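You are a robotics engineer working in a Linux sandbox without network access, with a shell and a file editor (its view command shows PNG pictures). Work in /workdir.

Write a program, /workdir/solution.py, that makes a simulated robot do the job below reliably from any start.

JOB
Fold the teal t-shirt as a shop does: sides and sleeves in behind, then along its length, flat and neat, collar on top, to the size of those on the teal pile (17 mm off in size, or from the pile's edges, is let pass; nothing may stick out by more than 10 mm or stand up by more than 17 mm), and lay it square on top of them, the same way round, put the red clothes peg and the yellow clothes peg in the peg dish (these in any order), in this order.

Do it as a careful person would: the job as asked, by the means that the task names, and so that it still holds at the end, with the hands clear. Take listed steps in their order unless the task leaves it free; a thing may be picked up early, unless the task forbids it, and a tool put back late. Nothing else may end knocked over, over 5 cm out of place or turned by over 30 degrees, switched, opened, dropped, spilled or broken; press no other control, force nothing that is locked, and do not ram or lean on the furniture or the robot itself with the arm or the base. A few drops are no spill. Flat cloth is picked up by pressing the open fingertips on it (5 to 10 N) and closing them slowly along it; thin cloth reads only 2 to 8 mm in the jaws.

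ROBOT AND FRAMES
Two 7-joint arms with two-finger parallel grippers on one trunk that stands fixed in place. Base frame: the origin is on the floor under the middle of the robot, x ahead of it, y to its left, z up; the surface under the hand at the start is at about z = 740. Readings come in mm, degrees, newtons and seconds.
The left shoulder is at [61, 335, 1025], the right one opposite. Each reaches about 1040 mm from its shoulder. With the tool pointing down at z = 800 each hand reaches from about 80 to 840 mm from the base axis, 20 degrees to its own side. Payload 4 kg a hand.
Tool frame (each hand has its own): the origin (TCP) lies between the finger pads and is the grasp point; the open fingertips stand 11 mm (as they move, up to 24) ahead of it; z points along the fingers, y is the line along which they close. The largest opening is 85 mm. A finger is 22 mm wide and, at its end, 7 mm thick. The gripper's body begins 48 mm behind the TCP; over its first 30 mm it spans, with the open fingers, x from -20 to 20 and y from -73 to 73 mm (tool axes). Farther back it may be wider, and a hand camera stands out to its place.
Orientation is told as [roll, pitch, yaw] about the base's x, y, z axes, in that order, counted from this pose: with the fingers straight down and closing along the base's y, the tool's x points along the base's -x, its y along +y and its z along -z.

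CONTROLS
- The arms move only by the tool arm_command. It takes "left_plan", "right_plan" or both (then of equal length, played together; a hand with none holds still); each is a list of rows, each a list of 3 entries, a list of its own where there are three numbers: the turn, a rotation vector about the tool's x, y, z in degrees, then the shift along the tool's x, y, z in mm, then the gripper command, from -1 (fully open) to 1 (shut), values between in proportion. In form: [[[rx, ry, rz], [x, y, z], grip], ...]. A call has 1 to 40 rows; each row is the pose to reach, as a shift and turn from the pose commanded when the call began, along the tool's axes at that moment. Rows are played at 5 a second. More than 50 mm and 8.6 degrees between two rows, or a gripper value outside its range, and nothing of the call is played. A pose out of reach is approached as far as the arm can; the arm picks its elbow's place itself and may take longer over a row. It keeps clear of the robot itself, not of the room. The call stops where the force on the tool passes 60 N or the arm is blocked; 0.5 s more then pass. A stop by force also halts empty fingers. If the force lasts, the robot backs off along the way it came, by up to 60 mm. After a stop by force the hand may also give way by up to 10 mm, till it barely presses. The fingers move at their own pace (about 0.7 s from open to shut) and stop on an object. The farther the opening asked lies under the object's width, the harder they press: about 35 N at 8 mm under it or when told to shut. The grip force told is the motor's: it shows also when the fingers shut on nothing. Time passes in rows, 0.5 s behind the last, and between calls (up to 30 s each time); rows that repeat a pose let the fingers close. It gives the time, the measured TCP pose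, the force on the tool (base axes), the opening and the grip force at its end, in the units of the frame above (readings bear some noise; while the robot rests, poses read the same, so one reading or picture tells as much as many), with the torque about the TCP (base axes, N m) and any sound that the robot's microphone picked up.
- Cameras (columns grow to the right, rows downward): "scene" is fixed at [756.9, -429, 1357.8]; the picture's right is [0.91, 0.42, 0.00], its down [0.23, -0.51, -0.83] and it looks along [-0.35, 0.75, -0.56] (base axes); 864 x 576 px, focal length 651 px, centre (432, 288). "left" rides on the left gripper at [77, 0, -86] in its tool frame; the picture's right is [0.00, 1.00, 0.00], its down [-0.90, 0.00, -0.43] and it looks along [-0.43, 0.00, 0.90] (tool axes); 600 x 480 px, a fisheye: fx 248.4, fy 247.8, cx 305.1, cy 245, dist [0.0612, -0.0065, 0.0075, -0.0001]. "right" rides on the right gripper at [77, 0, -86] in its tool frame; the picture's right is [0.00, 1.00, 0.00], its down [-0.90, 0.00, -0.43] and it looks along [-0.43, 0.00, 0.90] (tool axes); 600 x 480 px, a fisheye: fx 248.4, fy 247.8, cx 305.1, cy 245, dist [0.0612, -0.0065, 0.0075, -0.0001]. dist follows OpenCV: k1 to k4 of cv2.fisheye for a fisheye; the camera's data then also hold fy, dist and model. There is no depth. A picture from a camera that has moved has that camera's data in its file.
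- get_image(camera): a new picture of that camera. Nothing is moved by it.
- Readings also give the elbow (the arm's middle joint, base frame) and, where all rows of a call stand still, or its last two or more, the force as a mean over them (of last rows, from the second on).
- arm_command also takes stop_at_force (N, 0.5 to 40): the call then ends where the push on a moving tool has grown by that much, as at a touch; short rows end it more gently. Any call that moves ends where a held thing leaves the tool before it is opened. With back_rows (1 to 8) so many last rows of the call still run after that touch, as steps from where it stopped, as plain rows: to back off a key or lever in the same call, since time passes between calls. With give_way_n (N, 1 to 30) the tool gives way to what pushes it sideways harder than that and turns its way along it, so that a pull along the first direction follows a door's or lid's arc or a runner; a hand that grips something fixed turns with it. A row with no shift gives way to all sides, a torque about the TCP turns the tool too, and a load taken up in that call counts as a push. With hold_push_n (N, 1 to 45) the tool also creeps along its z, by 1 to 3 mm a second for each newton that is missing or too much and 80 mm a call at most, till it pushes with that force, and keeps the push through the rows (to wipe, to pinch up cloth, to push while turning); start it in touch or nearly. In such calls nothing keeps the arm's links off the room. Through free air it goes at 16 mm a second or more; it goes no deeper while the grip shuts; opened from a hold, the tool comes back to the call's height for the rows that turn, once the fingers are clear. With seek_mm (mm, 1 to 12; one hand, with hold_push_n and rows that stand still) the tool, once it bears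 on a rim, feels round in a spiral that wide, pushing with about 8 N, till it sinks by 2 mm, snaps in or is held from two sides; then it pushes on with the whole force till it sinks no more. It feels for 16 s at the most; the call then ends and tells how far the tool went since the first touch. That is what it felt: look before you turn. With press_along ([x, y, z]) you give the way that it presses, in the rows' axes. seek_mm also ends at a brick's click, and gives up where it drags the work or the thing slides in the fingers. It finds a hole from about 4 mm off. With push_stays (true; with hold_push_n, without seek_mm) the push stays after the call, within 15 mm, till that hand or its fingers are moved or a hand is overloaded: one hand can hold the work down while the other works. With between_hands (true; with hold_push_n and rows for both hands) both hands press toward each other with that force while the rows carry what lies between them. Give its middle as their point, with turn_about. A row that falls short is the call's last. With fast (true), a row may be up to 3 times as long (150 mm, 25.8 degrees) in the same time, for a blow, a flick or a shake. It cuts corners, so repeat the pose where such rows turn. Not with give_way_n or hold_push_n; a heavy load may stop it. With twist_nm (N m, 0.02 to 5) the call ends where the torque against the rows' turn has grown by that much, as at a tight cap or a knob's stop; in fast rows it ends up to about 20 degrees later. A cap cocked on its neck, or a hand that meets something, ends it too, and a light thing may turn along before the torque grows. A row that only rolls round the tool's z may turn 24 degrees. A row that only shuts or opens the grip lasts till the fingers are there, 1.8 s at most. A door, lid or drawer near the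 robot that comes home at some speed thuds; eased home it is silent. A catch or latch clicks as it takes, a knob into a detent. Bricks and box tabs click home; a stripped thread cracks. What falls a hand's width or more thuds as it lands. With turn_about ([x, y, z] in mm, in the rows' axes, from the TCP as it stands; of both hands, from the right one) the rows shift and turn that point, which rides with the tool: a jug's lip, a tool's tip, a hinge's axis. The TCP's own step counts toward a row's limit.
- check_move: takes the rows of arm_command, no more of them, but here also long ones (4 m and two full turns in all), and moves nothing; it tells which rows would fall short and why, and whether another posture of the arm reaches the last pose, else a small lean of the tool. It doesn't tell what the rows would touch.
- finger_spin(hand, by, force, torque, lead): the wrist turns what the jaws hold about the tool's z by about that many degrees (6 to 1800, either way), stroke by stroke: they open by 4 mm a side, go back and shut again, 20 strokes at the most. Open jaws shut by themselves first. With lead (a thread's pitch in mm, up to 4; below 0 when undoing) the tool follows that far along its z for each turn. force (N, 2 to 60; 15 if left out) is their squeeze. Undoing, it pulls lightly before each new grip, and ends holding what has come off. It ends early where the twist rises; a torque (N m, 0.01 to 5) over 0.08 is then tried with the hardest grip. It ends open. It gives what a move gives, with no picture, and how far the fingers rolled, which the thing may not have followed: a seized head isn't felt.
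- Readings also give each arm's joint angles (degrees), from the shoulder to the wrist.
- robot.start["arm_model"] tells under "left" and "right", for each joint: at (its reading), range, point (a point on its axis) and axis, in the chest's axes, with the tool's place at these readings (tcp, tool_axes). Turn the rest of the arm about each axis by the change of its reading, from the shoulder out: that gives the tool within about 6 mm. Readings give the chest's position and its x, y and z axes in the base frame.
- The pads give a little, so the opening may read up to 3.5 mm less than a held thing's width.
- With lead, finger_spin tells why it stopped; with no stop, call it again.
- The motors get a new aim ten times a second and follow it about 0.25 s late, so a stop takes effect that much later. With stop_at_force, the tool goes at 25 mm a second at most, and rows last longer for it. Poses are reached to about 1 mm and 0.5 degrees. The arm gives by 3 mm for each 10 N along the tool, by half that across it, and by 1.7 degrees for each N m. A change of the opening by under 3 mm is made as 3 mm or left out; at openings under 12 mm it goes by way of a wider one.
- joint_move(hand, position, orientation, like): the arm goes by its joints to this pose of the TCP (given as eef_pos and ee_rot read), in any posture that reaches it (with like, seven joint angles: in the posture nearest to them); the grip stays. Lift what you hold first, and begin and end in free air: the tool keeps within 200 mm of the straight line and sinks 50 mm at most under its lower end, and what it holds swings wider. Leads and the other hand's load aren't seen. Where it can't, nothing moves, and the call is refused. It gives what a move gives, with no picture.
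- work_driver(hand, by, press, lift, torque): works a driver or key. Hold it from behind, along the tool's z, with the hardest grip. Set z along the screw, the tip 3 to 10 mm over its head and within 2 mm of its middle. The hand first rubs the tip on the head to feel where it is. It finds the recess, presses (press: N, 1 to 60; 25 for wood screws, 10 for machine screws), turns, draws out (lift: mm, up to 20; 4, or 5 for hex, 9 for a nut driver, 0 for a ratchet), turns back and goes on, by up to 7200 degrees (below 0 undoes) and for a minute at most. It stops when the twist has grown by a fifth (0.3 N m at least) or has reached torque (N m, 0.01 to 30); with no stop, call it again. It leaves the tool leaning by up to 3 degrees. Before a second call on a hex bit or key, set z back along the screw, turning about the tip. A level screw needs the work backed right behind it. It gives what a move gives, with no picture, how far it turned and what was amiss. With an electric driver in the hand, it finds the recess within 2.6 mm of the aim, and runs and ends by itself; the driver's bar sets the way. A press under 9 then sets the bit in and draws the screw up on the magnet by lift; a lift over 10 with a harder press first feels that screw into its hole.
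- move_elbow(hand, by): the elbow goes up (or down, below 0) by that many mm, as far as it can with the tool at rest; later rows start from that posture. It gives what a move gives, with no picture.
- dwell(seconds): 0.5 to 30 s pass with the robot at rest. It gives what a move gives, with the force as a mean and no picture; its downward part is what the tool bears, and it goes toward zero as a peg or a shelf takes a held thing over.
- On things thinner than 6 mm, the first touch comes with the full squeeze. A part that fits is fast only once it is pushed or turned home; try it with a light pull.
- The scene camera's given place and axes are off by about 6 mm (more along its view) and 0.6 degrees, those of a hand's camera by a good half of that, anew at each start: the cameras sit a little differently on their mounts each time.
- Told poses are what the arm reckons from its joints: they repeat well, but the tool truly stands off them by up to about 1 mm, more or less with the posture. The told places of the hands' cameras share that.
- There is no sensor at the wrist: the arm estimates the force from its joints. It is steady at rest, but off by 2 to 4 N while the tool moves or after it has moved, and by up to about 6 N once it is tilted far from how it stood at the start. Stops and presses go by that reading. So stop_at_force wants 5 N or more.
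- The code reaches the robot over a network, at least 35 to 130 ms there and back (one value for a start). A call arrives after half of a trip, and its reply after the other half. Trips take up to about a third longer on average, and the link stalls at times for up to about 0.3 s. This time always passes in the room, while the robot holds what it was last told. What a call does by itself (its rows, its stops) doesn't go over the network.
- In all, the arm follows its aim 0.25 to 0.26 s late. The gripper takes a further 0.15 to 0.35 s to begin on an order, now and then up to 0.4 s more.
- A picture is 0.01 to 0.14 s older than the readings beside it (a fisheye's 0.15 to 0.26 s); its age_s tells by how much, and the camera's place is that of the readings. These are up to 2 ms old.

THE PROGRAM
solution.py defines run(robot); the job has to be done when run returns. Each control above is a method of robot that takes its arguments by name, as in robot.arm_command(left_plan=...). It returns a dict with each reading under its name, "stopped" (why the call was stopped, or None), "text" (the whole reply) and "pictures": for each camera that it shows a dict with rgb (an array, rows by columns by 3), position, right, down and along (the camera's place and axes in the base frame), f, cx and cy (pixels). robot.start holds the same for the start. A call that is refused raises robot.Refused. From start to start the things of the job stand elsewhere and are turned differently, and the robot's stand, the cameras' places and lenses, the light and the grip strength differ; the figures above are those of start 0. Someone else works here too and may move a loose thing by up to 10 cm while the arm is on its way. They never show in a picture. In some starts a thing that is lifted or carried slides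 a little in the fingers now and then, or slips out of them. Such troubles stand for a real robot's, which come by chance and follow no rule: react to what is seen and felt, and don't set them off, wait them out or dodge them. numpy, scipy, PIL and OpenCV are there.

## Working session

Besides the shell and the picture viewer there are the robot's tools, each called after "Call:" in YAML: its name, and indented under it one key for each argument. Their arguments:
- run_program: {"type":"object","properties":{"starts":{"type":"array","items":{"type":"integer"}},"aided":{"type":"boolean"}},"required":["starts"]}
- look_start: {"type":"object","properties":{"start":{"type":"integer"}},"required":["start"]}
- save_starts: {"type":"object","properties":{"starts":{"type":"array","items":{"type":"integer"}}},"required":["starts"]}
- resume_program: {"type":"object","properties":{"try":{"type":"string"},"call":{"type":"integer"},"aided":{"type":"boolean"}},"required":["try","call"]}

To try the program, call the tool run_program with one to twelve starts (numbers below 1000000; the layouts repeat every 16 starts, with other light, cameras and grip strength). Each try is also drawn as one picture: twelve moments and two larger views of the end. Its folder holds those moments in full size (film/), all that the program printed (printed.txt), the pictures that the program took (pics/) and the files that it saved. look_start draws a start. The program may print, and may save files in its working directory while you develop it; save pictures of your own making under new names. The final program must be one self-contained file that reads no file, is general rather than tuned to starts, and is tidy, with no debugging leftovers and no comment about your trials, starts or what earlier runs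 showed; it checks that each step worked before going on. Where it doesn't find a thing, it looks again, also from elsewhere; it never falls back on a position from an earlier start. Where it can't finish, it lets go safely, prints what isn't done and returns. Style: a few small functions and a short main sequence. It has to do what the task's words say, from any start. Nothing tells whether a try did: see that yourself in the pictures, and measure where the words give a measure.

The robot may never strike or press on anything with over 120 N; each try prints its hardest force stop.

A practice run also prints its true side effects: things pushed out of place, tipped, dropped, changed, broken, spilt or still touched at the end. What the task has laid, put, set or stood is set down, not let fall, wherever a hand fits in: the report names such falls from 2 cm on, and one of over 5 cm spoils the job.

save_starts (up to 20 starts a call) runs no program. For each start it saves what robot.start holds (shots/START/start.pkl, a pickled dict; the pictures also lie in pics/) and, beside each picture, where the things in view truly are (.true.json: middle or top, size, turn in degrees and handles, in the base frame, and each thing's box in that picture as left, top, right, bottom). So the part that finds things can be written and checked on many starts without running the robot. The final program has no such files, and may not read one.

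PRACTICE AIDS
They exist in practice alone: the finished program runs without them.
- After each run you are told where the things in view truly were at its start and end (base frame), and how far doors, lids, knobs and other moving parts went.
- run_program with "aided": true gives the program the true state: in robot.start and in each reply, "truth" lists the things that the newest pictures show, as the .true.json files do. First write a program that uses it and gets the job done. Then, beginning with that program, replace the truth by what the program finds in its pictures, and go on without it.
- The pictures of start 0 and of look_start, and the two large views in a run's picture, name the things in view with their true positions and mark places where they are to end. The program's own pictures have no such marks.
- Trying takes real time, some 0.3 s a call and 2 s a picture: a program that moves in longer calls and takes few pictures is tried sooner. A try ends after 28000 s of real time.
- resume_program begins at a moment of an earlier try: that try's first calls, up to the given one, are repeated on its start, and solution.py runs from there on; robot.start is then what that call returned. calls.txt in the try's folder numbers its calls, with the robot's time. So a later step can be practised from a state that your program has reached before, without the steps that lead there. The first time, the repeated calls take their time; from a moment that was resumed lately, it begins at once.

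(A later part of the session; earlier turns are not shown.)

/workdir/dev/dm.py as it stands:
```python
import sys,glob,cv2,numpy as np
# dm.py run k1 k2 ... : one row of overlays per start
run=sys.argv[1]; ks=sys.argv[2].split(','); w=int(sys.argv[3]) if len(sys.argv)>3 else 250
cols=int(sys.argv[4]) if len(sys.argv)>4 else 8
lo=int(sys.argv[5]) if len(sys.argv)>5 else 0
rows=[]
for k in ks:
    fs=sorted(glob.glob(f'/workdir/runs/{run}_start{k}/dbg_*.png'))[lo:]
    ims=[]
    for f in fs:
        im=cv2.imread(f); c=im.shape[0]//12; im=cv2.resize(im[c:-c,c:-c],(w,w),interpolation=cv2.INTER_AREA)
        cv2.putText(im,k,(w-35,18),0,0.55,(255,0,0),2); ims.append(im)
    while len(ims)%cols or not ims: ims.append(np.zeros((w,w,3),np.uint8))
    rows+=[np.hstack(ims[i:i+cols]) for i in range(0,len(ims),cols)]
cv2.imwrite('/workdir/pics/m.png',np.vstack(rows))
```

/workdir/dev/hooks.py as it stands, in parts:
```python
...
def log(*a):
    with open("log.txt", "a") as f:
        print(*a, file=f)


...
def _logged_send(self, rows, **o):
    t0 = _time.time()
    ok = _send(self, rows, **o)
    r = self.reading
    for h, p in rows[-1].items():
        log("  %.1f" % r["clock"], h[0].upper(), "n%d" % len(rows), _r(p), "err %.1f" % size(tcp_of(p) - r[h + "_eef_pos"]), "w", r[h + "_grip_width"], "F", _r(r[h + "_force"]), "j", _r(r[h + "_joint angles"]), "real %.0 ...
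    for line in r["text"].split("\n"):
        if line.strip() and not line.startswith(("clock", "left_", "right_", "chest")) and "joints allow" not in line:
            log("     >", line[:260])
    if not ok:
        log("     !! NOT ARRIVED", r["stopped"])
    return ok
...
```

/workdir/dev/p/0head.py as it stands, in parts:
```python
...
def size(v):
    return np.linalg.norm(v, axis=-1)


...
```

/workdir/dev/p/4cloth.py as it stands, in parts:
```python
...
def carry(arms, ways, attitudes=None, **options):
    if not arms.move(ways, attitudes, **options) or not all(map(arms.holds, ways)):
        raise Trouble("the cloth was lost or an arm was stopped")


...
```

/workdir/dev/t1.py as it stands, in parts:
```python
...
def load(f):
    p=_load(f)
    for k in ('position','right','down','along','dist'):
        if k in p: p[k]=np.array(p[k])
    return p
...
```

View /workdir/pics/m.png

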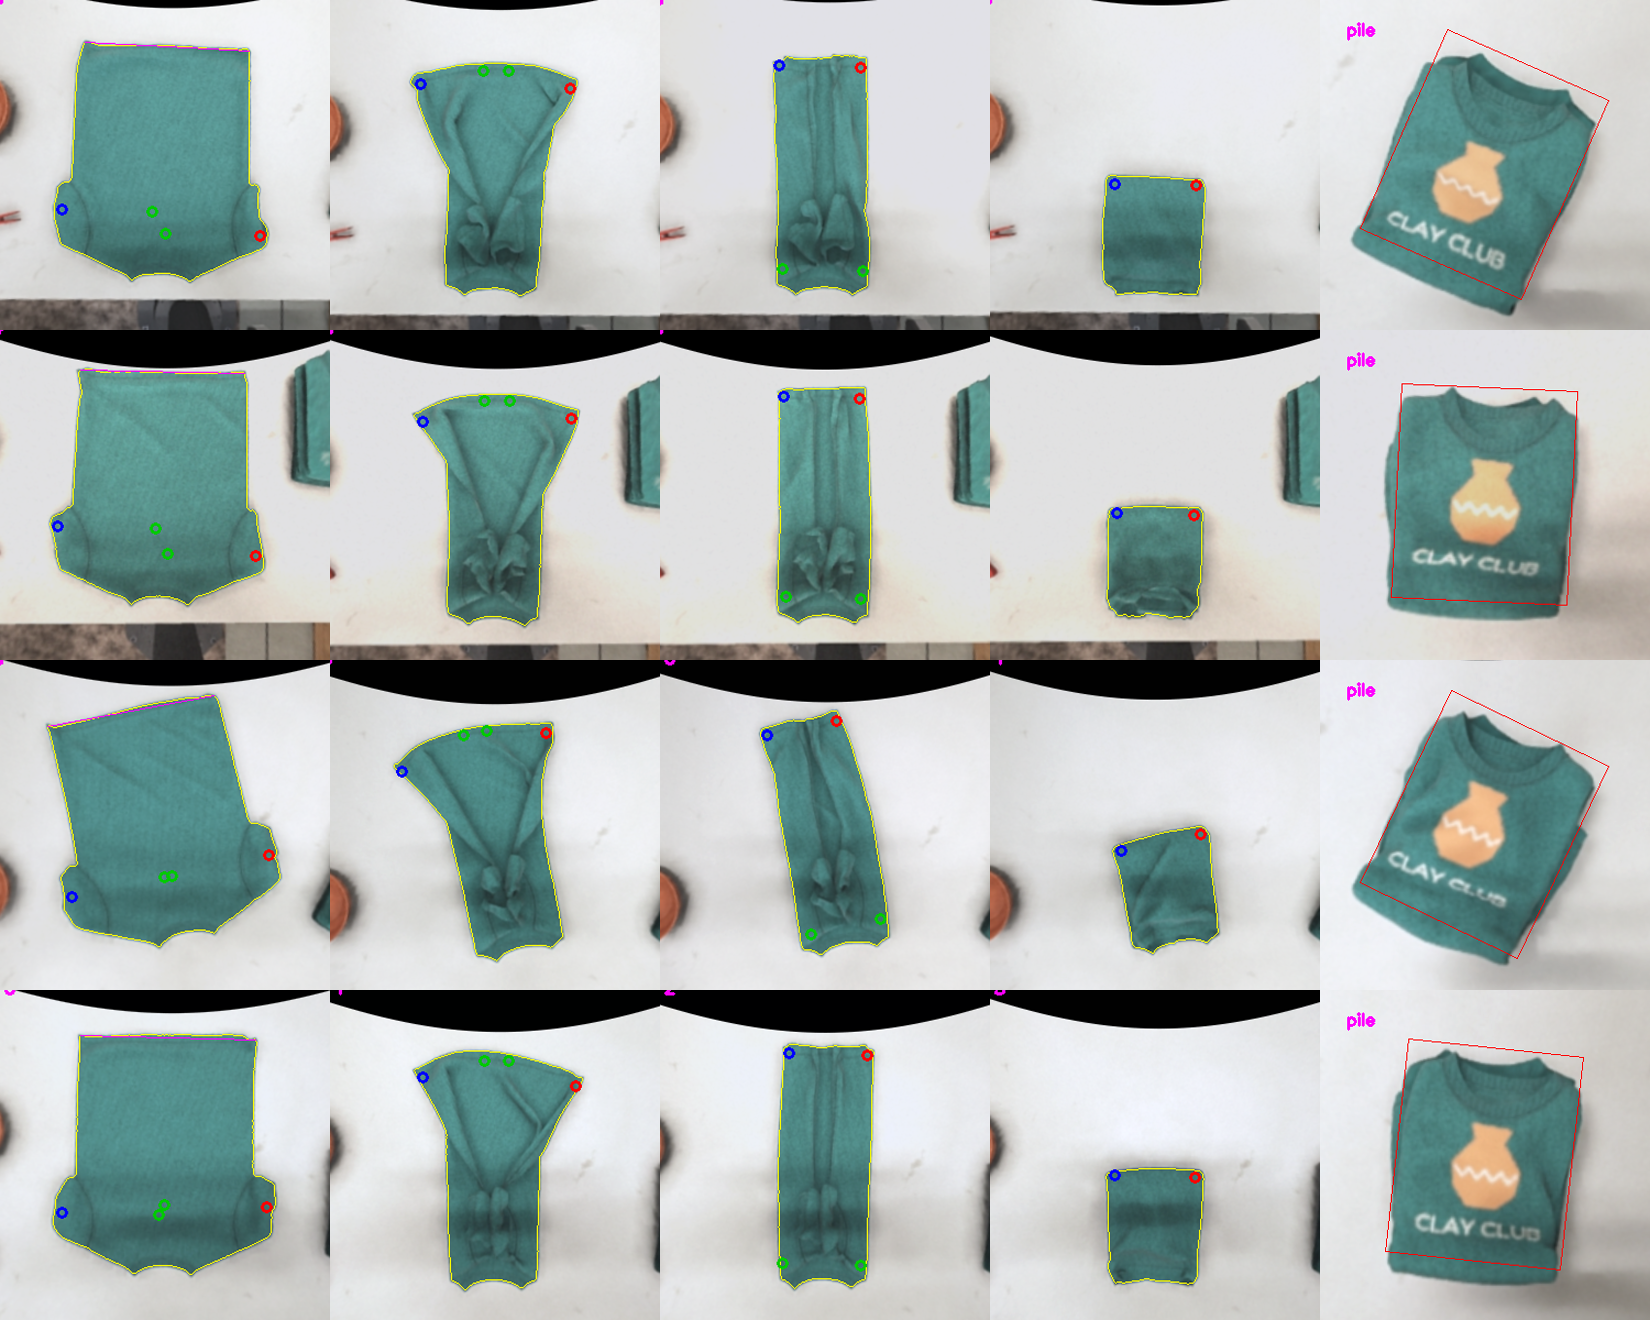

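```bash
cd /workdir; for k in 1 9 11 13; do echo "=== $k"; grep -E '^##|!!|  >' runs/027_start$k/log.txt | grep -v -E '## (pick_peg|put_peg|TROUBLE in (carry|pinch))|!! NOT' | sed 's/ call [0-9]*//; s/ [0-9][0-9]:[0-9][0-9]$//; s/^## //; s/out of reach, approached as far as the arm can: row [0-9]*//; s/(1 is at the shoulder)//; s/; the commanded pose.*//; s/the cloth was lost or an arm was stopped//' | cut -c1-130 | tr '\n' '|'; echo; done; python dev/dm.py 027 1,9,11,13 200 9
```

```text
=== 1
room near 352 left 340 pile [616.8, -576.9, 18.4, 220.7, 181.0, 787.6] dish [742, 117, 69] hem [812, -167, 0] lane [-2, -357] cam |spread_shirt t=53|dbg 1|take_both_ends t=58|dbg 2|lay_across t=94|dbg 3|take_new_tip t=114|lay_across t=126|     > left hand  (row 24: the arm would meet the other arm; short by 16.0 mm and 4.0 degrees)|TROUBLE in lay_across |put_down t=143|     > left hand  (row 1: the arm would meet the other arm; short by 2.0 mm and 5.0 degrees)|dbg 4|take_both_ends t=155|dbg 5|lay_across t=192|     > left hand  (row 24: the arm would meet the other arm; short by 7.0 mm and 2.0 degrees)|     > left hand  (row 2: the arm would meet the other arm; short by 11.0 mm and 0.0 degrees)|dbg 6|take_new_tip t=214|lay_across t=226|dbg 7|dbg 8|hem [665, -78] 81 296|flat False length 315 body [[-154, 154], [-163, 153], [-216, 146]] neck [105, 222] chest [-231, 222]|lay_by_hem t=253|dbg 9|hem [804, -165] 0 308|flat True length 419 body [[-154, 156], [-153, 157], [-157, 157]] neck [-71, 77] chest [-208, 192]|lay_by_hem t=292|dbg 10|dbg 11|hem [641, 13] -265 313|flat False length 406 body [[-158, 165], [-146, 176], [-135, 212]] neck [-44, 29] chest [-174, 230]|lay_by_hem t=334|dbg 12|hem [808, -162] -1 310|flat False length 381 body [[-160, 146], [-168, 141], [-235, 171]] neck [-90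, 38] chest [-234, 194]|lay_by_hem t=370|dbg 13|hem [808, -169] -3 305|take_both_ends t=407|dbg 14|lay_across t=444|     > left hand  (row 2: the arm would meet the other arm; short by 14.0 mm and 0.0 degrees)|     > left hand  (row 1: the arm would meet the other arm; short by 20.0 mm and 4.0 degrees)|     > heard: thud|dbg 15|dbg 16|dbg 17|dbg 18|dbg 19|dbg 20|dbg 21|dbg 22|dbg 23|TROUBLE in spread_shirt the t-shirt could not be found|gave up the t-shirt could not be found|end 492.2|
=== 9
room near 350 left 342 pile [576.2, -640.3, -24.3, 220.2, 181.0, 794.3] dish [652, 132, 69] hem [810, -150, 0] lane [15, -340] cam|spread_shirt t=80|dbg 1|take_both_ends t=86|dbg 2|lay_across t=116|     > left hand  (row 1: the arm would meet the other arm; short by 9.0 mm and 5.0 degrees)|dbg 3|take_new_tip t=138|lay_across t=150|dbg 4|take_new_tip t=177|lay_across t=184|dbg 5|dbg 6|hem [635, -17] 88 296|flat False length 360 body [[-154, 154], [-158, 159], [-163, 161]] neck [32, 212] chest [-235, 242]|lay_by_hem t=214|dbg 7|hem [812, -142] 3 312|flat True length 429 body [[-156, 160], [-155, 164], [-153, 170]] neck [-55, 87] chest [-207, 208]|lay_by_hem t=254|dbg 8|dbg 9|hem [641, 23] -267 313|flat False length 411 body [[-155, 161], [-155, 168], [-148, 185]] neck [-53, 89] chest [-199, 221]|lay_by_hem t=293|dbg 10|hem [811, -151] -4 303|take_both_ends t=327|dbg 11|lay_across t=361|     > left hand  (row 22: the arm would meet the other arm; short by 11.0 mm and 1.0 degrees)|TROUBLE in lay_across |put_down t=374|     > left hand  (row 1: the arm would meet the other arm; short by 8.0 mm and 4.0 degrees)|dbg 12|dbg 13|take_both_ends t=389|dbg 14|lay_across t=425|     > left hand  (row 23: the arm would meet the other arm; short by 7.0 mm and 0.0 degrees)|     > left hand  (row 2: the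 arm would meet the other arm; short by 14.0 mm and 0.0 degrees)|     > left hand  (row 1: the arm would meet the other arm; short by 20.0 mm and 5.0 degrees)|dbg 15|dbg 16|take_new_tip t=451|lay_across t=463|     > left hand  (row 2: the arm would meet the other arm; short by 13.0 mm and 0.0 degrees)|     > left hand  (row 1: the arm would meet the other arm; short by 42.0 mm and 4.0 degrees)|dbg 17|hem [593, 3] -267 309|gave up |end 491.8|
=== 11
room near 208 left 388 pile [467.9, -630.4, 29.2, 219.0, 181.0, 799.5] dish [487, 93, 67] hem [750, -235, 0] lane [-55, -425] cam |spread_shirt t=34|dbg 1|take_both_ends t=39|dbg 2|lay_across t=68|     > left hand  (row 21: the arm would meet the other arm; short by 21.0 mm and 0.0 degrees)|TROUBLE in lay_across |put_down t=79|     > left hand  (row 1: the arm would meet the other arm; short by 21.0 mm and 5.0 degrees)|     > right hand  (row 1: the arm would meet the other arm; short by 8.0 mm and 3.0 degrees)|     > stops so far: 1|     > stopped in row 1 (left hand): the arm was blocked (arm near the other arm)|     > stops so far: 1|     > stops so far: 1|     > stops so far: 1|dbg 3|     > stops so far: 1|dbg 4|take_both_ends t=92|     > stops so far: 1|     > stops so far: 1|     > stops so far: 1|     > stops so far: 1|     > stops so far: 1|     > stops so far: 1|dbg 5|     > stops so far: 1|     > stops so far: 1|lay_across t=124|     > stops so far: 1|     > stops so far: 1|     > left hand  (row 21: the arm would meet the other arm; short by 34.0 mm and 1.0 degrees)|     > stops so far: 1|TROUBLE in lay_across |put_down t=137|     > stops so far: 1|     > left hand  (row 3: the arm would meet the other arm; short by 13.0 mm and 0.0 degrees)|     > stops so far: 1|     > stops so far: 1|     > stops so far: 1|dbg 6|joint_move|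     > stops so far: 1|dbg 7|take_both_ends t=159|     > stops so far: 1|     > stops so far: 1|     > stops so far: 1|     > stops so far: 1|     > stops so far: 1|     > stops so far: 1|dbg 8|     > stops so far: 1|     > stops so far: 1|lay_across t=187|     > stops so far: 1|     > stops so far: 1|     > stops so far: 1|     > left hand  (row 2: the arm would meet the other arm; short by 15.0 mm and 0.0 degrees)|     > stops so far: 1|     > stops so far: 1|     > stops so far: 1|dbg 9|take_new_tip t=212|     > stops so far: 1|     > stops so far: 1|lay_across t=224|     > stops so far: 1|     > stops so far: 1|     > left hand  (row 25: the arm would meet the other arm; short by 20.0 mm and 1.0 degrees)|     > stops so far: 1|TROUBLE in lay_across |put_down t=238|     > stops so far: 1|     > right hand  (row 3: the arm would meet the other arm; short by 11.0 mm and 0.0 degrees)|     > stops so far: 1|     > stops so far: 1|     > stops so far: 1|dbg 10|joint_move|joint_move|     > stops so far: 1|dbg 11|take_both_ends t=266|     > stops so far: 1|     > stops so far: 1|     > stops so far: 1|     > stops so far: 1|     > stops so far: 1|     > stops so far: 1|dbg 12|     > stops so far: 1|     > stops so far: 1|lay_across t=298|     > stops so far: 1|     > stops so far: 1|     > left hand  (row 18: the arm would meet the other arm; short by 17.0 mm and 1.0 degrees)|     > stops so far: 1|TROUBLE in lay_across |put_down t=312|     > left hand  (row 2: the arm would meet the other arm; short by 26.0 mm and 4.0 degrees)|     > right hand  (row 2: the arm would meet the other arm; short by 11.0 mm and 1.0 degrees)|     > stops so far: 2|     > stopped in row 2 (left hand): the arm was blocked (arm near the other arm)|     > left hand  (row 3: the arm would meet the other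 arm; short by 10.0 mm and 0.0 degrees)|     > stops so far: 2|     > stops so far: 2|     > stops so far: 2|dbg 13|     > stops so far: 2|dbg 14|take_both_ends t=327|     > stops so far: 2|     > stops so far: 2|     > stops so far: 2|     > stops so far: 2|     > stops so far: 2|     > stops so far: 2|dbg 15|     > stops so far: 2|     > stops so far: 2|lay_across t=357|     > stops so far: 2|     > stops so far: 2|     > left hand  (row 21: the arm would meet the other arm; short by 20.0 mm and 1.0 degrees)|     > stops so far: 2|TROUBLE in lay_across |put_down t=368|     > left hand  (row 1: the arm would meet the other arm; short by 20.0 mm and 2.0 degrees)|     > right hand  (row 1: the arm would meet the other arm; short by 7.0 mm and 2.0 degrees)|     > stops so far: 3|     > stopped in row 1 (left hand): the arm was blocked (arm near the other arm)|     > stops so far: 4|     > stopped in row 1 (left hand): the arm was blocked (arm near the other arm)|     > left hand  (row 1: the arm would meet the other arm; short by 17.0 mm and 5.0 degrees)|     > stops so far: 4|     > stops so far: 4|     > stops so far: 4|dbg 16|     > stops so far: 4|dbg 17|take_both_ends t=380|     > stops so far: 4|     > stops so far: 4|     > stops so far: 4|     > stops so far: 4|     > stops so far: 4|     > stops so far: 4|dbg 18|     > stops so far: 4|     > stops so far: 4|lay_across t=413|     > stops so far: 4|     > stops so far: 4|     > left hand  (row 23: the arm would meet the other arm; short by 4.0 mm and 0.0 degrees)|     > stops so far: 4|TROUBLE in lay_across |put_down t=424|     > left hand  (row 1: the arm would meet the other arm; short by 9.0 mm and 1.0 degrees)|     > right hand  (row 1: the arm would meet the other arm; short by 7.0 mm and 1.0 degrees)|     > stops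 so far: 5|     > stopped in row 1 (left hand): the arm was blocked (arm near the other arm)|     > left hand  (row 3: the arm would meet the other arm; short by 24.0 mm and 0.0 degrees)|     > right hand  (row 3: the arm would meet the other arm; short by 21.0 mm and 0.0 degrees)|     > stops so far: 5|     > left hand  (row 1: the arm would meet the other arm; short by 12.0 mm and 5.0 degrees)|     > stops so far: 5|     > stops so far: 5|     > stops so far: 5|dbg 19|joint_move|     > stops so far: 5|dbg 20|take_both_ends t=444|     > stops so far: 5|     > stops so far: 5|     > stops so far: 5|     > stops so far: 5|     > stops so far: 5|     > stops so far: 5|dbg 21|     > stops so far: 5|     > stops so far: 5|lay_across t=474|     > stops so far: 5|     > stops so far: 5|     > left hand  (row 22: the arm would meet the other arm; short by 17.0 mm and 0.0 degrees)|     > stops so far: 5|TROUBLE in lay_across |put_down t=487|     > left hand  (row 2: the arm would meet the other arm; short by 5.0 mm and 1.0 degrees)|     > stops so far: 5|     > stops so far: 5|     > left hand  (row 1: the arm would meet the other arm; short by 8.0 mm and 5.0 degrees)|     > stops so far: 5|     > stops so far: 5|     > stops so far: 5|dbg 22|joint_move|     > stops so far: 5|dbg 23|     > stops so far: 5|dbg 24|take_both_ends t=511|     > stops so far: 5|     > stops so far: 5|     > stops so far: 5|     > stops so far: 5|     > stops so far: 5|     > stops so far: 5|dbg 25|     > stops so far: 5|     > stops so far: 5|lay_across t=545|     > stops so far: 5|     > stops so far: 5|     > left hand  (row 22: the arm would meet the other arm; short by 18.0 mm and 1.0 degrees)|     > stops so far: 5|TROUBLE in lay_across |put_down t=557|     > left hand  (row 1: the arm would meet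 the other arm; short by 22.0 mm and 6.0 degrees)|     > stops so far: 5|     > stops so far: 5|     > stops so far: 5|     > stops so far: 5|dbg 26|     > stops so far: 5|dbg 27|     > stops so far: 5|dbg 28|gave up |end 572.4|
=== 13
joint_move|room near 254 left 494 pile [547.7, -394.7, 26.7, 222.2, 183.0, 785.7] dish [579, 182, 68] hem [750, -70, 0] lane [65, -215] cam [|spread_shirt t=60|dbg 1|take_both_ends t=67|dbg 2|lay_across t=97|dbg 3|take_new_tip t=118|lay_across t=130|dbg 4|dbg 5|hem [577, 46] 86 299|flat False length 298 body [[-155, 150], [-162, 152], [-188, 163]] neck [-195, 238] chest [-220, 238]|lay_by_hem t=156|     > stopped in row 4 (left hand): the held thing left the tool|TROUBLE in lay_by_hem |put_down t=169|dbg 6|take_both_ends t=181|dbg 7|lay_across t=214|dbg 8|dbg 9|take_new_tip t=237|lay_across t=248|dbg 10|hem [553, 45] 85 293|flat False length 287 body [[-153, 160], [-156, 156], [-217, 175]] neck [126, 214] chest [-217, 214]|lay_by_hem t=272|dbg 11|dbg 12|hem [755, -67] 1 298|flat True length 425 body [[-150, 150], [-157, 153], [-162, 156]] neck [-73, 61] chest [-203, 195]|fold_sides t=310|dbg 13|folds a [-420, 2] edges [[-80, 80], [-84, 82], [-85, 84], [-97, 88], [-129, 111], [-91, 139]]|  true {'own_corners': [[-19, 152], [-35, -148], [-321, -37], [-289, 45]], 'neck': [-411, 4]} top 778.0|dbg 14|folds a [-427, 13] edges [[-82, 78], [-86, 80], [-86, 82], [-79, 83], [-67, 81], [-57, 77]]|  true {'own_corners': [[5, 36], [-11, -37], [-321, -37], [-288, 44]], 'neck': [-411, 4]} top 777.0|fold_length t=398|TROUBLE in fold_over |TROUBLE in fold_length |gave up |end 414.8|
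```

View /workdir/pics/m.png

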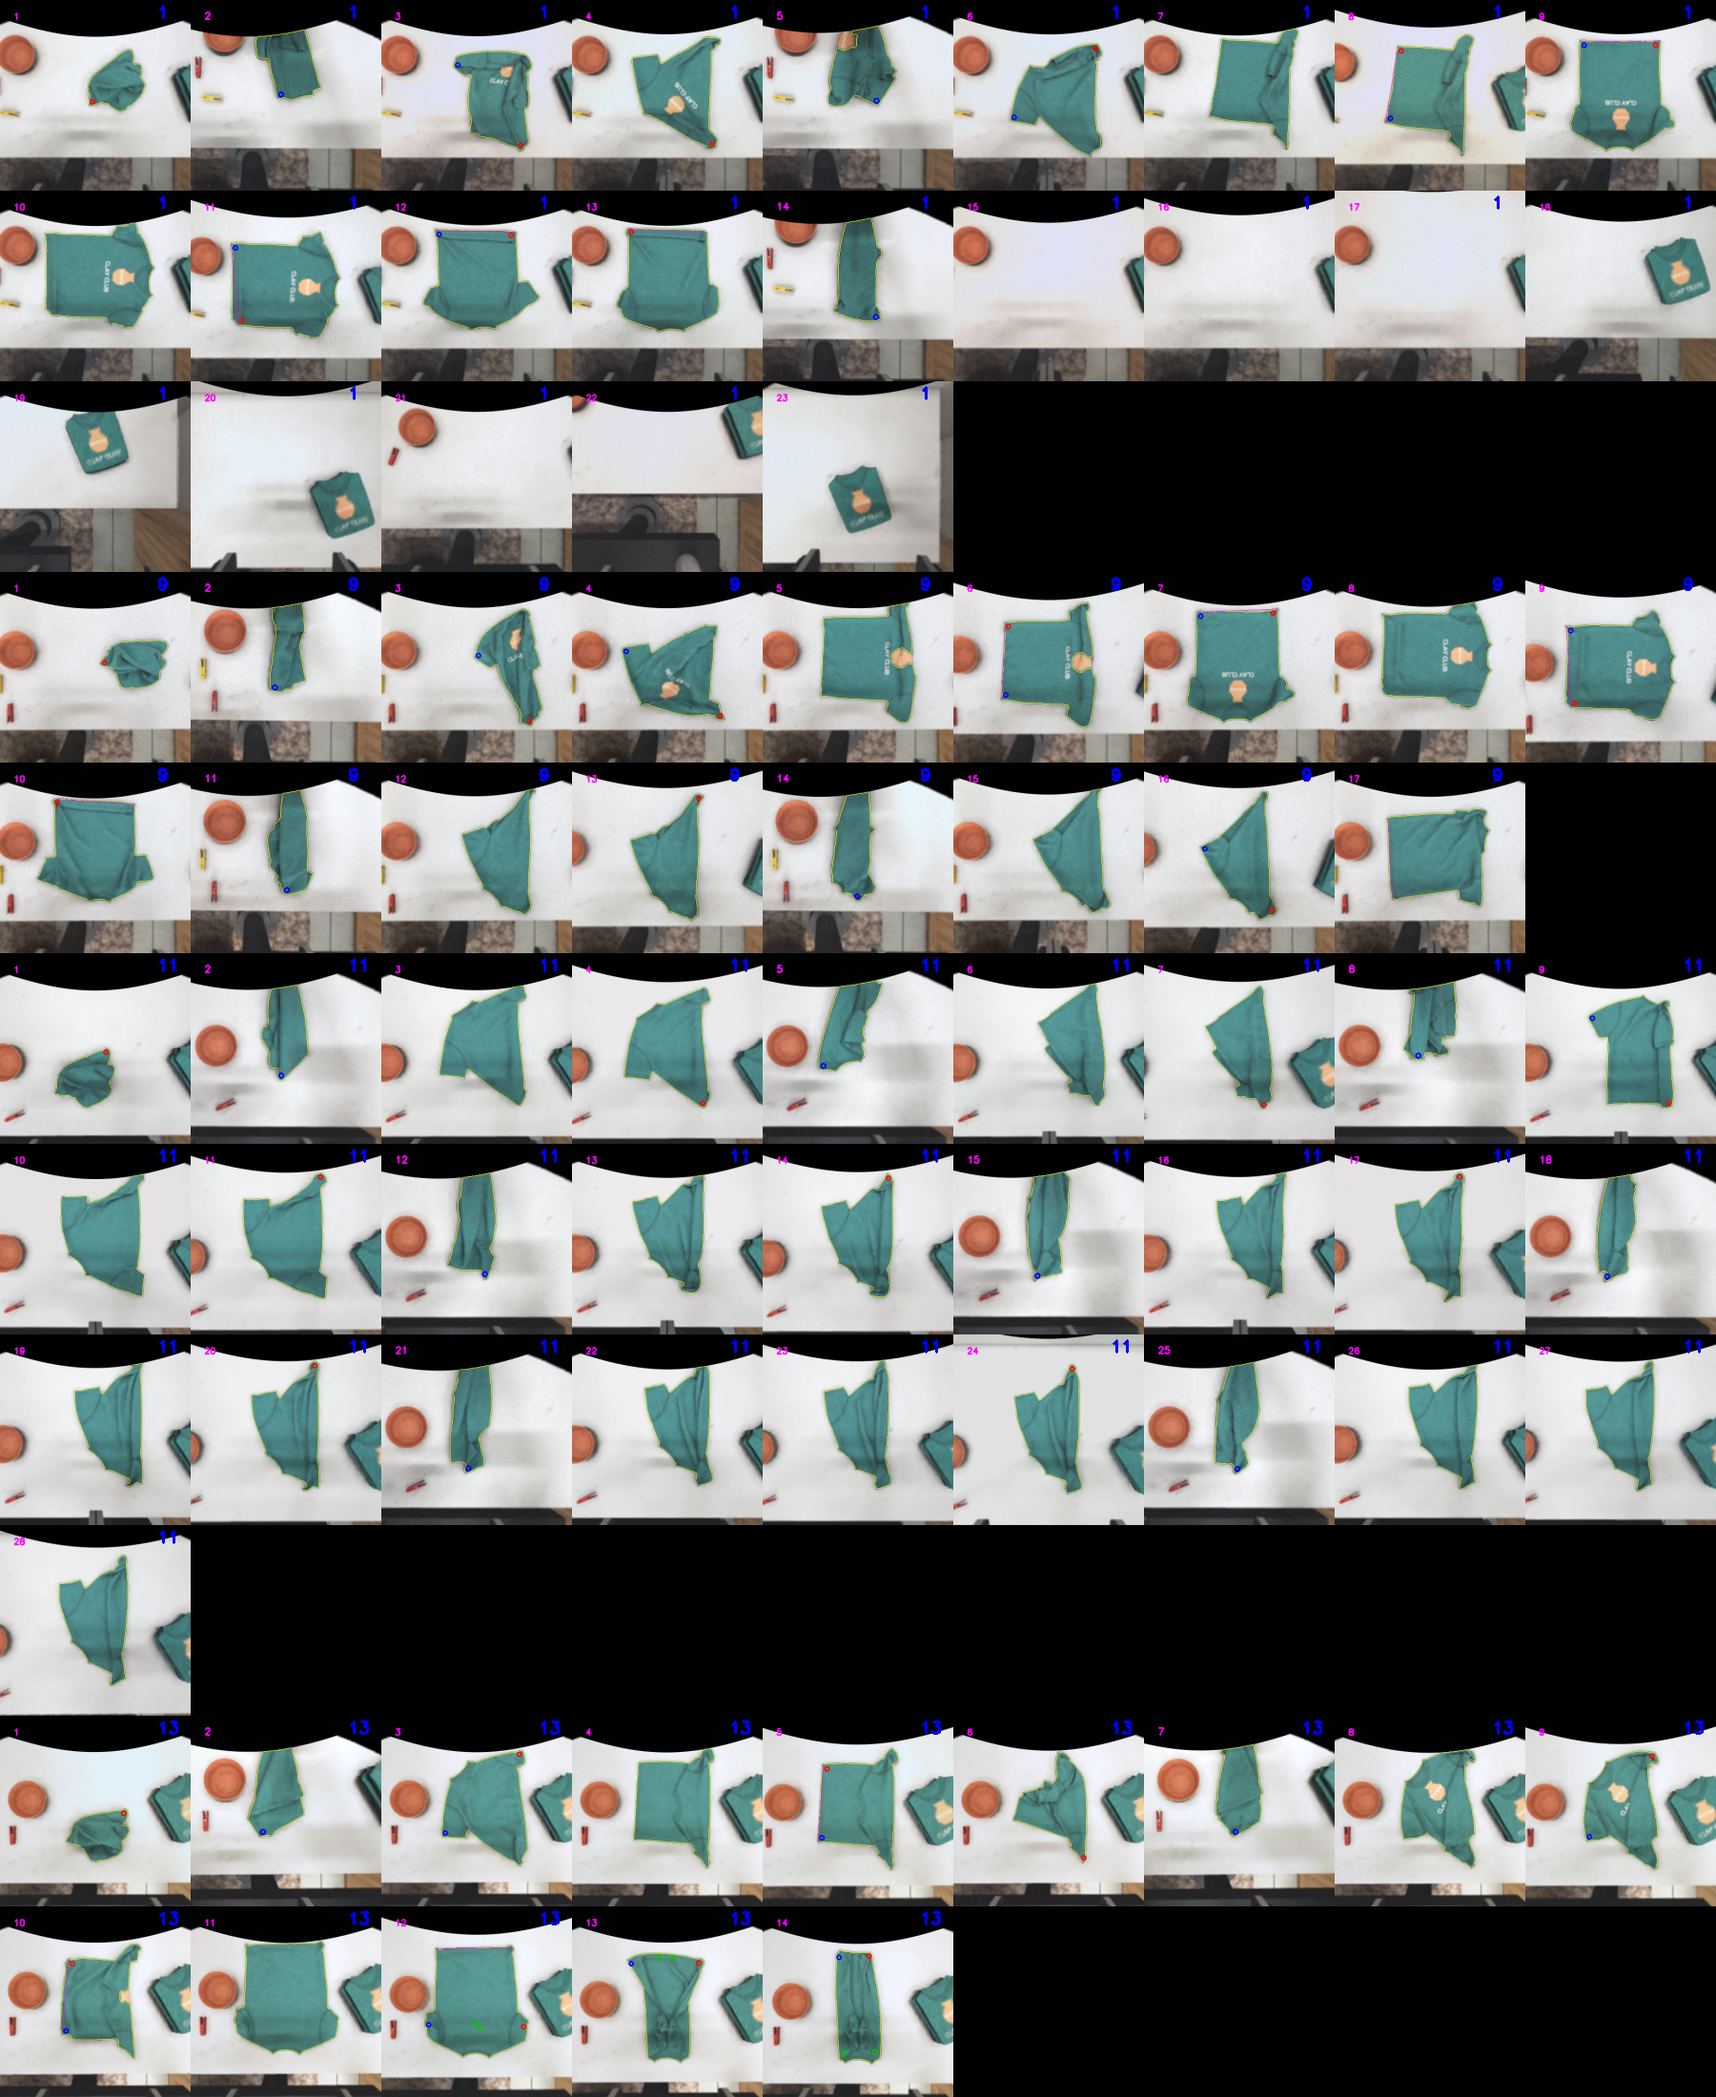

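```bash
cd /workdir; sed -i 's/"chest")) and "joints allow"/"chest", "stops so far")) and "joints allow"/' dev/hooks.py
cat > dev/fk.py <<'E'
import pickle,re,sys,glob,numpy as np
from scipy.spatial.transform import Rotation as Rot
exec(open('/workdir/dev/p/0head.py').read()+open('/workdir/dev/p/1arms.py').read())
M=pickle.load(open('/workdir/shots/0/start.pkl','rb'))['arm_model']
def fk(hand,q):
    m=M[hand]; P=np.array(m['point']+[m['tcp']],float); A=np.array(m['axis']+m['tool_axes'],float)
    for i in range(7):
        R=Rot.from_rotvec(A[i]/np.linalg.norm(A[i])*(q[i]-m['at'][i]),degrees=True).as_matrix()
        P[i+1:]=(P[i+1:]-P[i])@R.T+P[i]; A[i+1:]=A[i+1:]@R.T
    P=P+[0,0,1025]
    return dict(sh=P[1],el=P[3],wr=P[5],tcp=P[7],cam=P[7]+77*A[7]-86*A[9])
def segs(k): return dict(up=(k['sh'],k['el']),fore=(k['el'],k['wr']),hand=(k['wr'],k['tcp']),cam=(k['cam'],k['cam']))
def closest(ql,qr):
    L,R=segs(fk('left',ql)),segs(fk('right',qr)); out=[]
    for a,(p,q) in L.items():
        for b,(r,s) in R.items():
            d=size(np.linspace(p,q,21)[:,None]-np.linspace(r,s,21)); i=np.unravel_index(d.argmin(),d.shape); out.append((round(d.min()),a,int(i[0]*5),b,int(i[1]*5)))
    return sorted(out)[:2]
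def rows(f):
    last={}
    for l in open(f):
        m=re.match(r'  ([\d.]+) ([LR]) n\d+ (\[.*?\]) err ([\d.]+) w ([\d.]+) F \[.*?\] j (\[.*?\])',l)
        if m: last[m[2]]=(eval(m[3]),eval(m[6]),float(m[1]),float(m[4]))
        yield l,dict(last)
if __name__=='__main__':
    for f in sys.argv[1:]:
        prev=0
        for l,last in rows(f):
            if 'would meet' in l and 'row 1:' not in l and 'row 2:' not in l and 'row 3:' not in l:
                L,R=last['L'],last['R']; print(f[5:16],L[0][:6],R[0][:6],closest(L[1],R[1]),'elbows',fk('left',L[1])['el'].round(),fk('right',R[1])['el'].round(),L[1],R[1])
E
python dev/fk.py runs/027_start{1,9,11}/log.txt | head -7; grep -B1 -A6 '## fold_length' runs/027_start13/log.txt | cut -c1-130 | tail -6;  grep -A10 '## fold_length' runs/027_start13/log.txt | cut -c1-130 | tail -4; grep -B6 'held thing' runs/027_start13/log.txt | head -6 | cut -c1-120
```

```text
027_start1/ [402, -347, 760, 187, 24, -6] [797, -347, 760, 249, 6, 0] [(92, 'fore', 100, 'up', 55), (92, 'hand', 5, 'up', 55)] elbows [ 168.  -26. 1221.] [ 458. -407. 1138.] [74, 62, 12, 54, 8, 48, -81] [-10, 75, -42, 32, 42, 75, 58]
027_start1/ [402, -347, 760, 107, 18, -6] [748, -347, 760, 168, 6, 0] [(90, 'fore', 100, 'up', 60), (90, 'hand', 0, 'up', 60)] elbows [ 211.  -30. 1183.] [ 430. -415. 1206.] [68, 68, -2, 40, 16, 60, -2] [-12, 65, -30, 53, 31, 62, -26]
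027_start9/ [400, -330, 760, 131, 18, -12] [834, -330, 760, 203, 12, 0] [(79, 'fore', 100, 'up', 60), (79, 'hand', 0, 'up', 60)] elbows [ 224.    5. 1236.] [ 464. -335. 1141.] [64, 60, -8, 60, 25, 43, -33] [0, 74, -2, 26, 2, 68, 22]
027_start9/ [400, -330, 760, 130, 18, -12] [855, -330, 760, 178, 18, 0] [(79, 'fore', 100, 'up', 60), (79, 'hand', 0, 'up', 60)] elbows [ 270.   17. 1212.] [ 458. -335. 1162.] [57, 64, -27, 58, 48, 51, -45] [0, 71, -1, 34, 0, 57, -2]
027_start11 [340, -400, 760, 127, 12, -12] [756, -400, 760, 189, 0, 0] [(91, 'hand', 15, 'up', 50), (102, 'fore', 100, 'up', 55)] elbows [ 222.   -4. 1224.] [ 439. -446. 1166.] [65, 62, -17, 48, 26, 56, -30] [-16, 71, -39, 36, 33, 78, 4]
027_start11 [340, -400, 760, 153, 12, -12] [740, -400, 760, 184, 0, 0] [(97, 'hand', 5, 'up', 50), (99, 'fore', 100, 'up', 50)] elbows [ 219.  -13. 1211.] [ 435. -459. 1166.] [66, 64, -15, 48, 26, 55, -56] [-18, 71, -42, 42, 41, 76, -6]
027_start11 [340, -400, 760, 181, 12, -12] [780, -400, 760, 245, 6, 0] [(88, 'hand', 10, 'up', 50), (94, 'fore', 100, 'up', 50)] elbows [ 280.   -8. 1146.] [ 441. -478. 1125.] [58, 74, -53, 41, 64, 68, -95] [-20, 77, -61, 39, 61, 77, 51]
  403.2 L n19 [741, -1, 850, 109, 16, -51, 32, -2] err 1.4 w 30.7 F [1, 1, 0] j [-4, 61, -23, 68, -48, 41, 102] real 5
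  403.2 R n19 [744, -115, 850, 243, 19, 37, 32, 0] err 1.9 w 31.8 F [-1, 3, 0] j [-10, 54, -24, 74, -30, 36, 84] real 5
  410.1 L n7 [741, -1, 738, 109, 16, -45, 0, -11] err 4.5 w 4.4 F [0, 0, 6] j [0, 69, -21, 67, -48, 34, 106] real 42
  410.1 R n7 [744, -115, 738, 243, 19, 37, 0, -11] err 8.1 w 7.0 F [-2, 4, 9] j [-10, 65, -26, 74, -32, 28, 92] real 42
  414.8 L n16 [372, -23, 768, 82, -23, -48, 0, -11] err 1.8 w 3.7 F [1, 2, 0] j [-5, 60, -30, 106, -44, 40, 123] real 28
  414.8 R n16 [375, -137, 768, 282, -7, 42, 0, -11] err 1.1 w 0.0 F [0, 3, 1] j [-32, 53, -41, 124, -27, 22, 130] real 28
## TROUBLE in carry the cloth was lost or an arm was stopped
## TROUBLE in fold_over the cloth was lost or an arm was stopped
## TROUBLE in fold_length the cloth was lost or an arm was stopped
## gave up the cloth was lost or an arm was stopped
  159.4 L n15 [443, 41, 850, 173, 6, -1, 30, 0] err 2.8 w 29.6 F [0, 0, 1] j [36, 31, -5, 100, 9, 45, -39] real 4
  159.4 R n15 [709, 21, 850, 249, 3, 14, 30, 0] err 0.3 w 30.3 F [-1, 2, 0] j [19, 64, -16, 34, 2, 74, 43] real 4
  167.4 L n7 [443, 41, 738, 173, 6, -1, 0, -4] err 4.7 w 6.3 F [0, 1, 6] j [38, 42, -2, 105, 10, 28, -41] real 55
  167.4 R n7 [709, 21, 738, 249, 3, 8, 0, -7] err 4.5 w 6.3 F [-4, 0, 8] j [23, 73, -12, 33, 6, 68, 41] real 55
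  169.0 L n14 [423, -143, 1270, 173, 12, -24, 0, -4] err 424.1 w 0.0 F [-1, 1, -1] j [31, 29, -11, 98, 4, 45, -35] real 
  169.0 R n14 [701, -163, 1270, 249, 30, 18, 0, -7] err 430.4 w 4.1 F [-2, 0, 1] j [22, 59, -11, 39, 7, 71, 40] real 12
```

```bash
cd /workdir; cat > dev/pin.py <<'E'
import re,sys,glob
from collections import defaultdict
out=defaultdict(list)
for f in sum((sorted(glob.glob(f'/workdir/runs/{r}_start*/log.txt')) for r in sys.argv[1:]),[]):
    step=None; st={}
    for l in open(f):
        m=re.match(r'## (take_both_ends|take_new_tip|lay_by_hem|fold_sides|fold_length|lay_on_pile|pick_peg|put_down) ',l)
        if m: step=m[1]
        m=re.match(r'  ([\d.]+) ([LR]) n\d+ (\[.*?\]) err ([\d.]+) w ([\d.]+) F (\[.*?\])',l)
        if m and step not in (None,'pick_peg'):
            p=eval(m[3]); h=m[2]; w=float(m[5])
            if p[6]==0:
                if h not in st: st[h]=[step,w,w,eval(m[6])[2]]
                st[h][2]=w
            elif h in st:
                s=st.pop(h); out[s[0]].append('%.0f>%.0f'%(s[1],s[2])+('!!'+f[14:26]+h if s[2]<0.6 else ''))
for k,v in out.items(): print(k,' '.join(v))
E
python dev/pin.py 025 027; grep -c . runs/027_start9/calls.txt; grep -E '## (dbg|lay_by_hem)' runs/027_start9/log.txt | tr '\n' ' ' | cut -c1-500; sed -n '96,100p' runs/027_start9/calls.txt | cut -c1-150
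```

```text
take_both_ends 3>3 4>3 6>5 3>3 4>4 5>4 4>4 5>4 40>40 40>40 6>6 4>4 5>5 6>5 4>4 4>4 3>3 4>4 3>3 6>6 3>3 8>4 3>3 4>4 0>0!!027_start1/lL 0>0!!027_start1/lR 4>4 6>5 0>0!!027_start1/lR 3>3 5>4 6>5 4>4 4>4 2>2 0>0!!027_start11/L 0>0!!027_start11/R 4>3 5>4 4>4 5>5 4>4 6>5 3>3 4>4 5>5 4>4 4>3 5>4 5>4 4>4 4>3 2>2 7>7 3>3 4>4 4>3 6>6 4>4 5>4 4>4 4>4 4>3 0>0!!027_start9/lR 0>0!!027_start9/lL
take_new_tip 3>3 5>4 4>4 3>3 2>2 5>5 4>3 6>4 3>3 4>4 4>4 4>4 4>4 4>4 4>4 3>3 3>3 2>2 4>4 7>4 4>4 7>6 4>4 4>3 5>4 4>4 5>5 7>6 2>2 4>4 4>4 4>2 2>2 6>5 4>3 3>2 3>3 2>2 4>3 6>5
lay_by_hem 2>2 3>3 4>4 4>4 3>3 4>4 4>2 6>2 6>0!!025_start4/lL 6>3 5>3 6>4 2>2 3>3 3>3 2>2 5>4 4>4 4>2 5>5 3>2 5>5 6>5 5>3 6>0!!027_start13/L 6>4 3>3 7>6 4>4 5>3 4>4 5>4 5>4 6>3 5>3 3>3 5>3 4>3 3>3 3>3
fold_sides 7>4 5>3 2>2 4>4 8>6 6>6 5>3 5>6 4>4 5>5 2>2 4>4 4>4 6>4 2>2 4>4 5>3 7>6 4>4 4>4
fold_length 2>2 3>2 4>3 2>2 3>3 2>2 3>3 2>2
lay_on_pile 8>7 6>6 5>4 7>6 8>7 7>7 6>6 7>7
put_down 0>0!!027_start1/lR 0>0!!027_start1/lL 0>0!!027_start11/R 0>0!!027_start11/L 0>0!!027_start11/R 0>0!!027_start11/L 0>0!!027_start11/R 0>0!!027_start11/L 0>0!!027_start11/R 0>0!!027_start11/L 0>0!!027_start11/R 0>0!!027_start11/L
172
## dbg 1 call 57 ## dbg 2 call 64 ## dbg 3 call 74 ## dbg 4 call 83 ## dbg 5 call 92 ## dbg 6 call 94 ## lay_by_hem t=214 call 94 21:44 ## dbg 7 call 103 ## lay_by_hem t=254 call 103 21:48 ## dbg 8 call 112 ## dbg 9 call 114 ## lay_by_hem t=293 call 114 21:52 ## dbg 10 call 123 ## dbg 11 call 130 ## dbg 12 call 141 ## dbg 13 call 143 ## dbg 14 call 150 ## dbg 15 call 160 ## dbg 16 call 162 ## dbg 17 call 172 
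96 226.2 s arm_command
97 229.7 s arm_command
98 235.1 s arm_command
99 241.7 s arm_command
100 244.4 s arm_command
```

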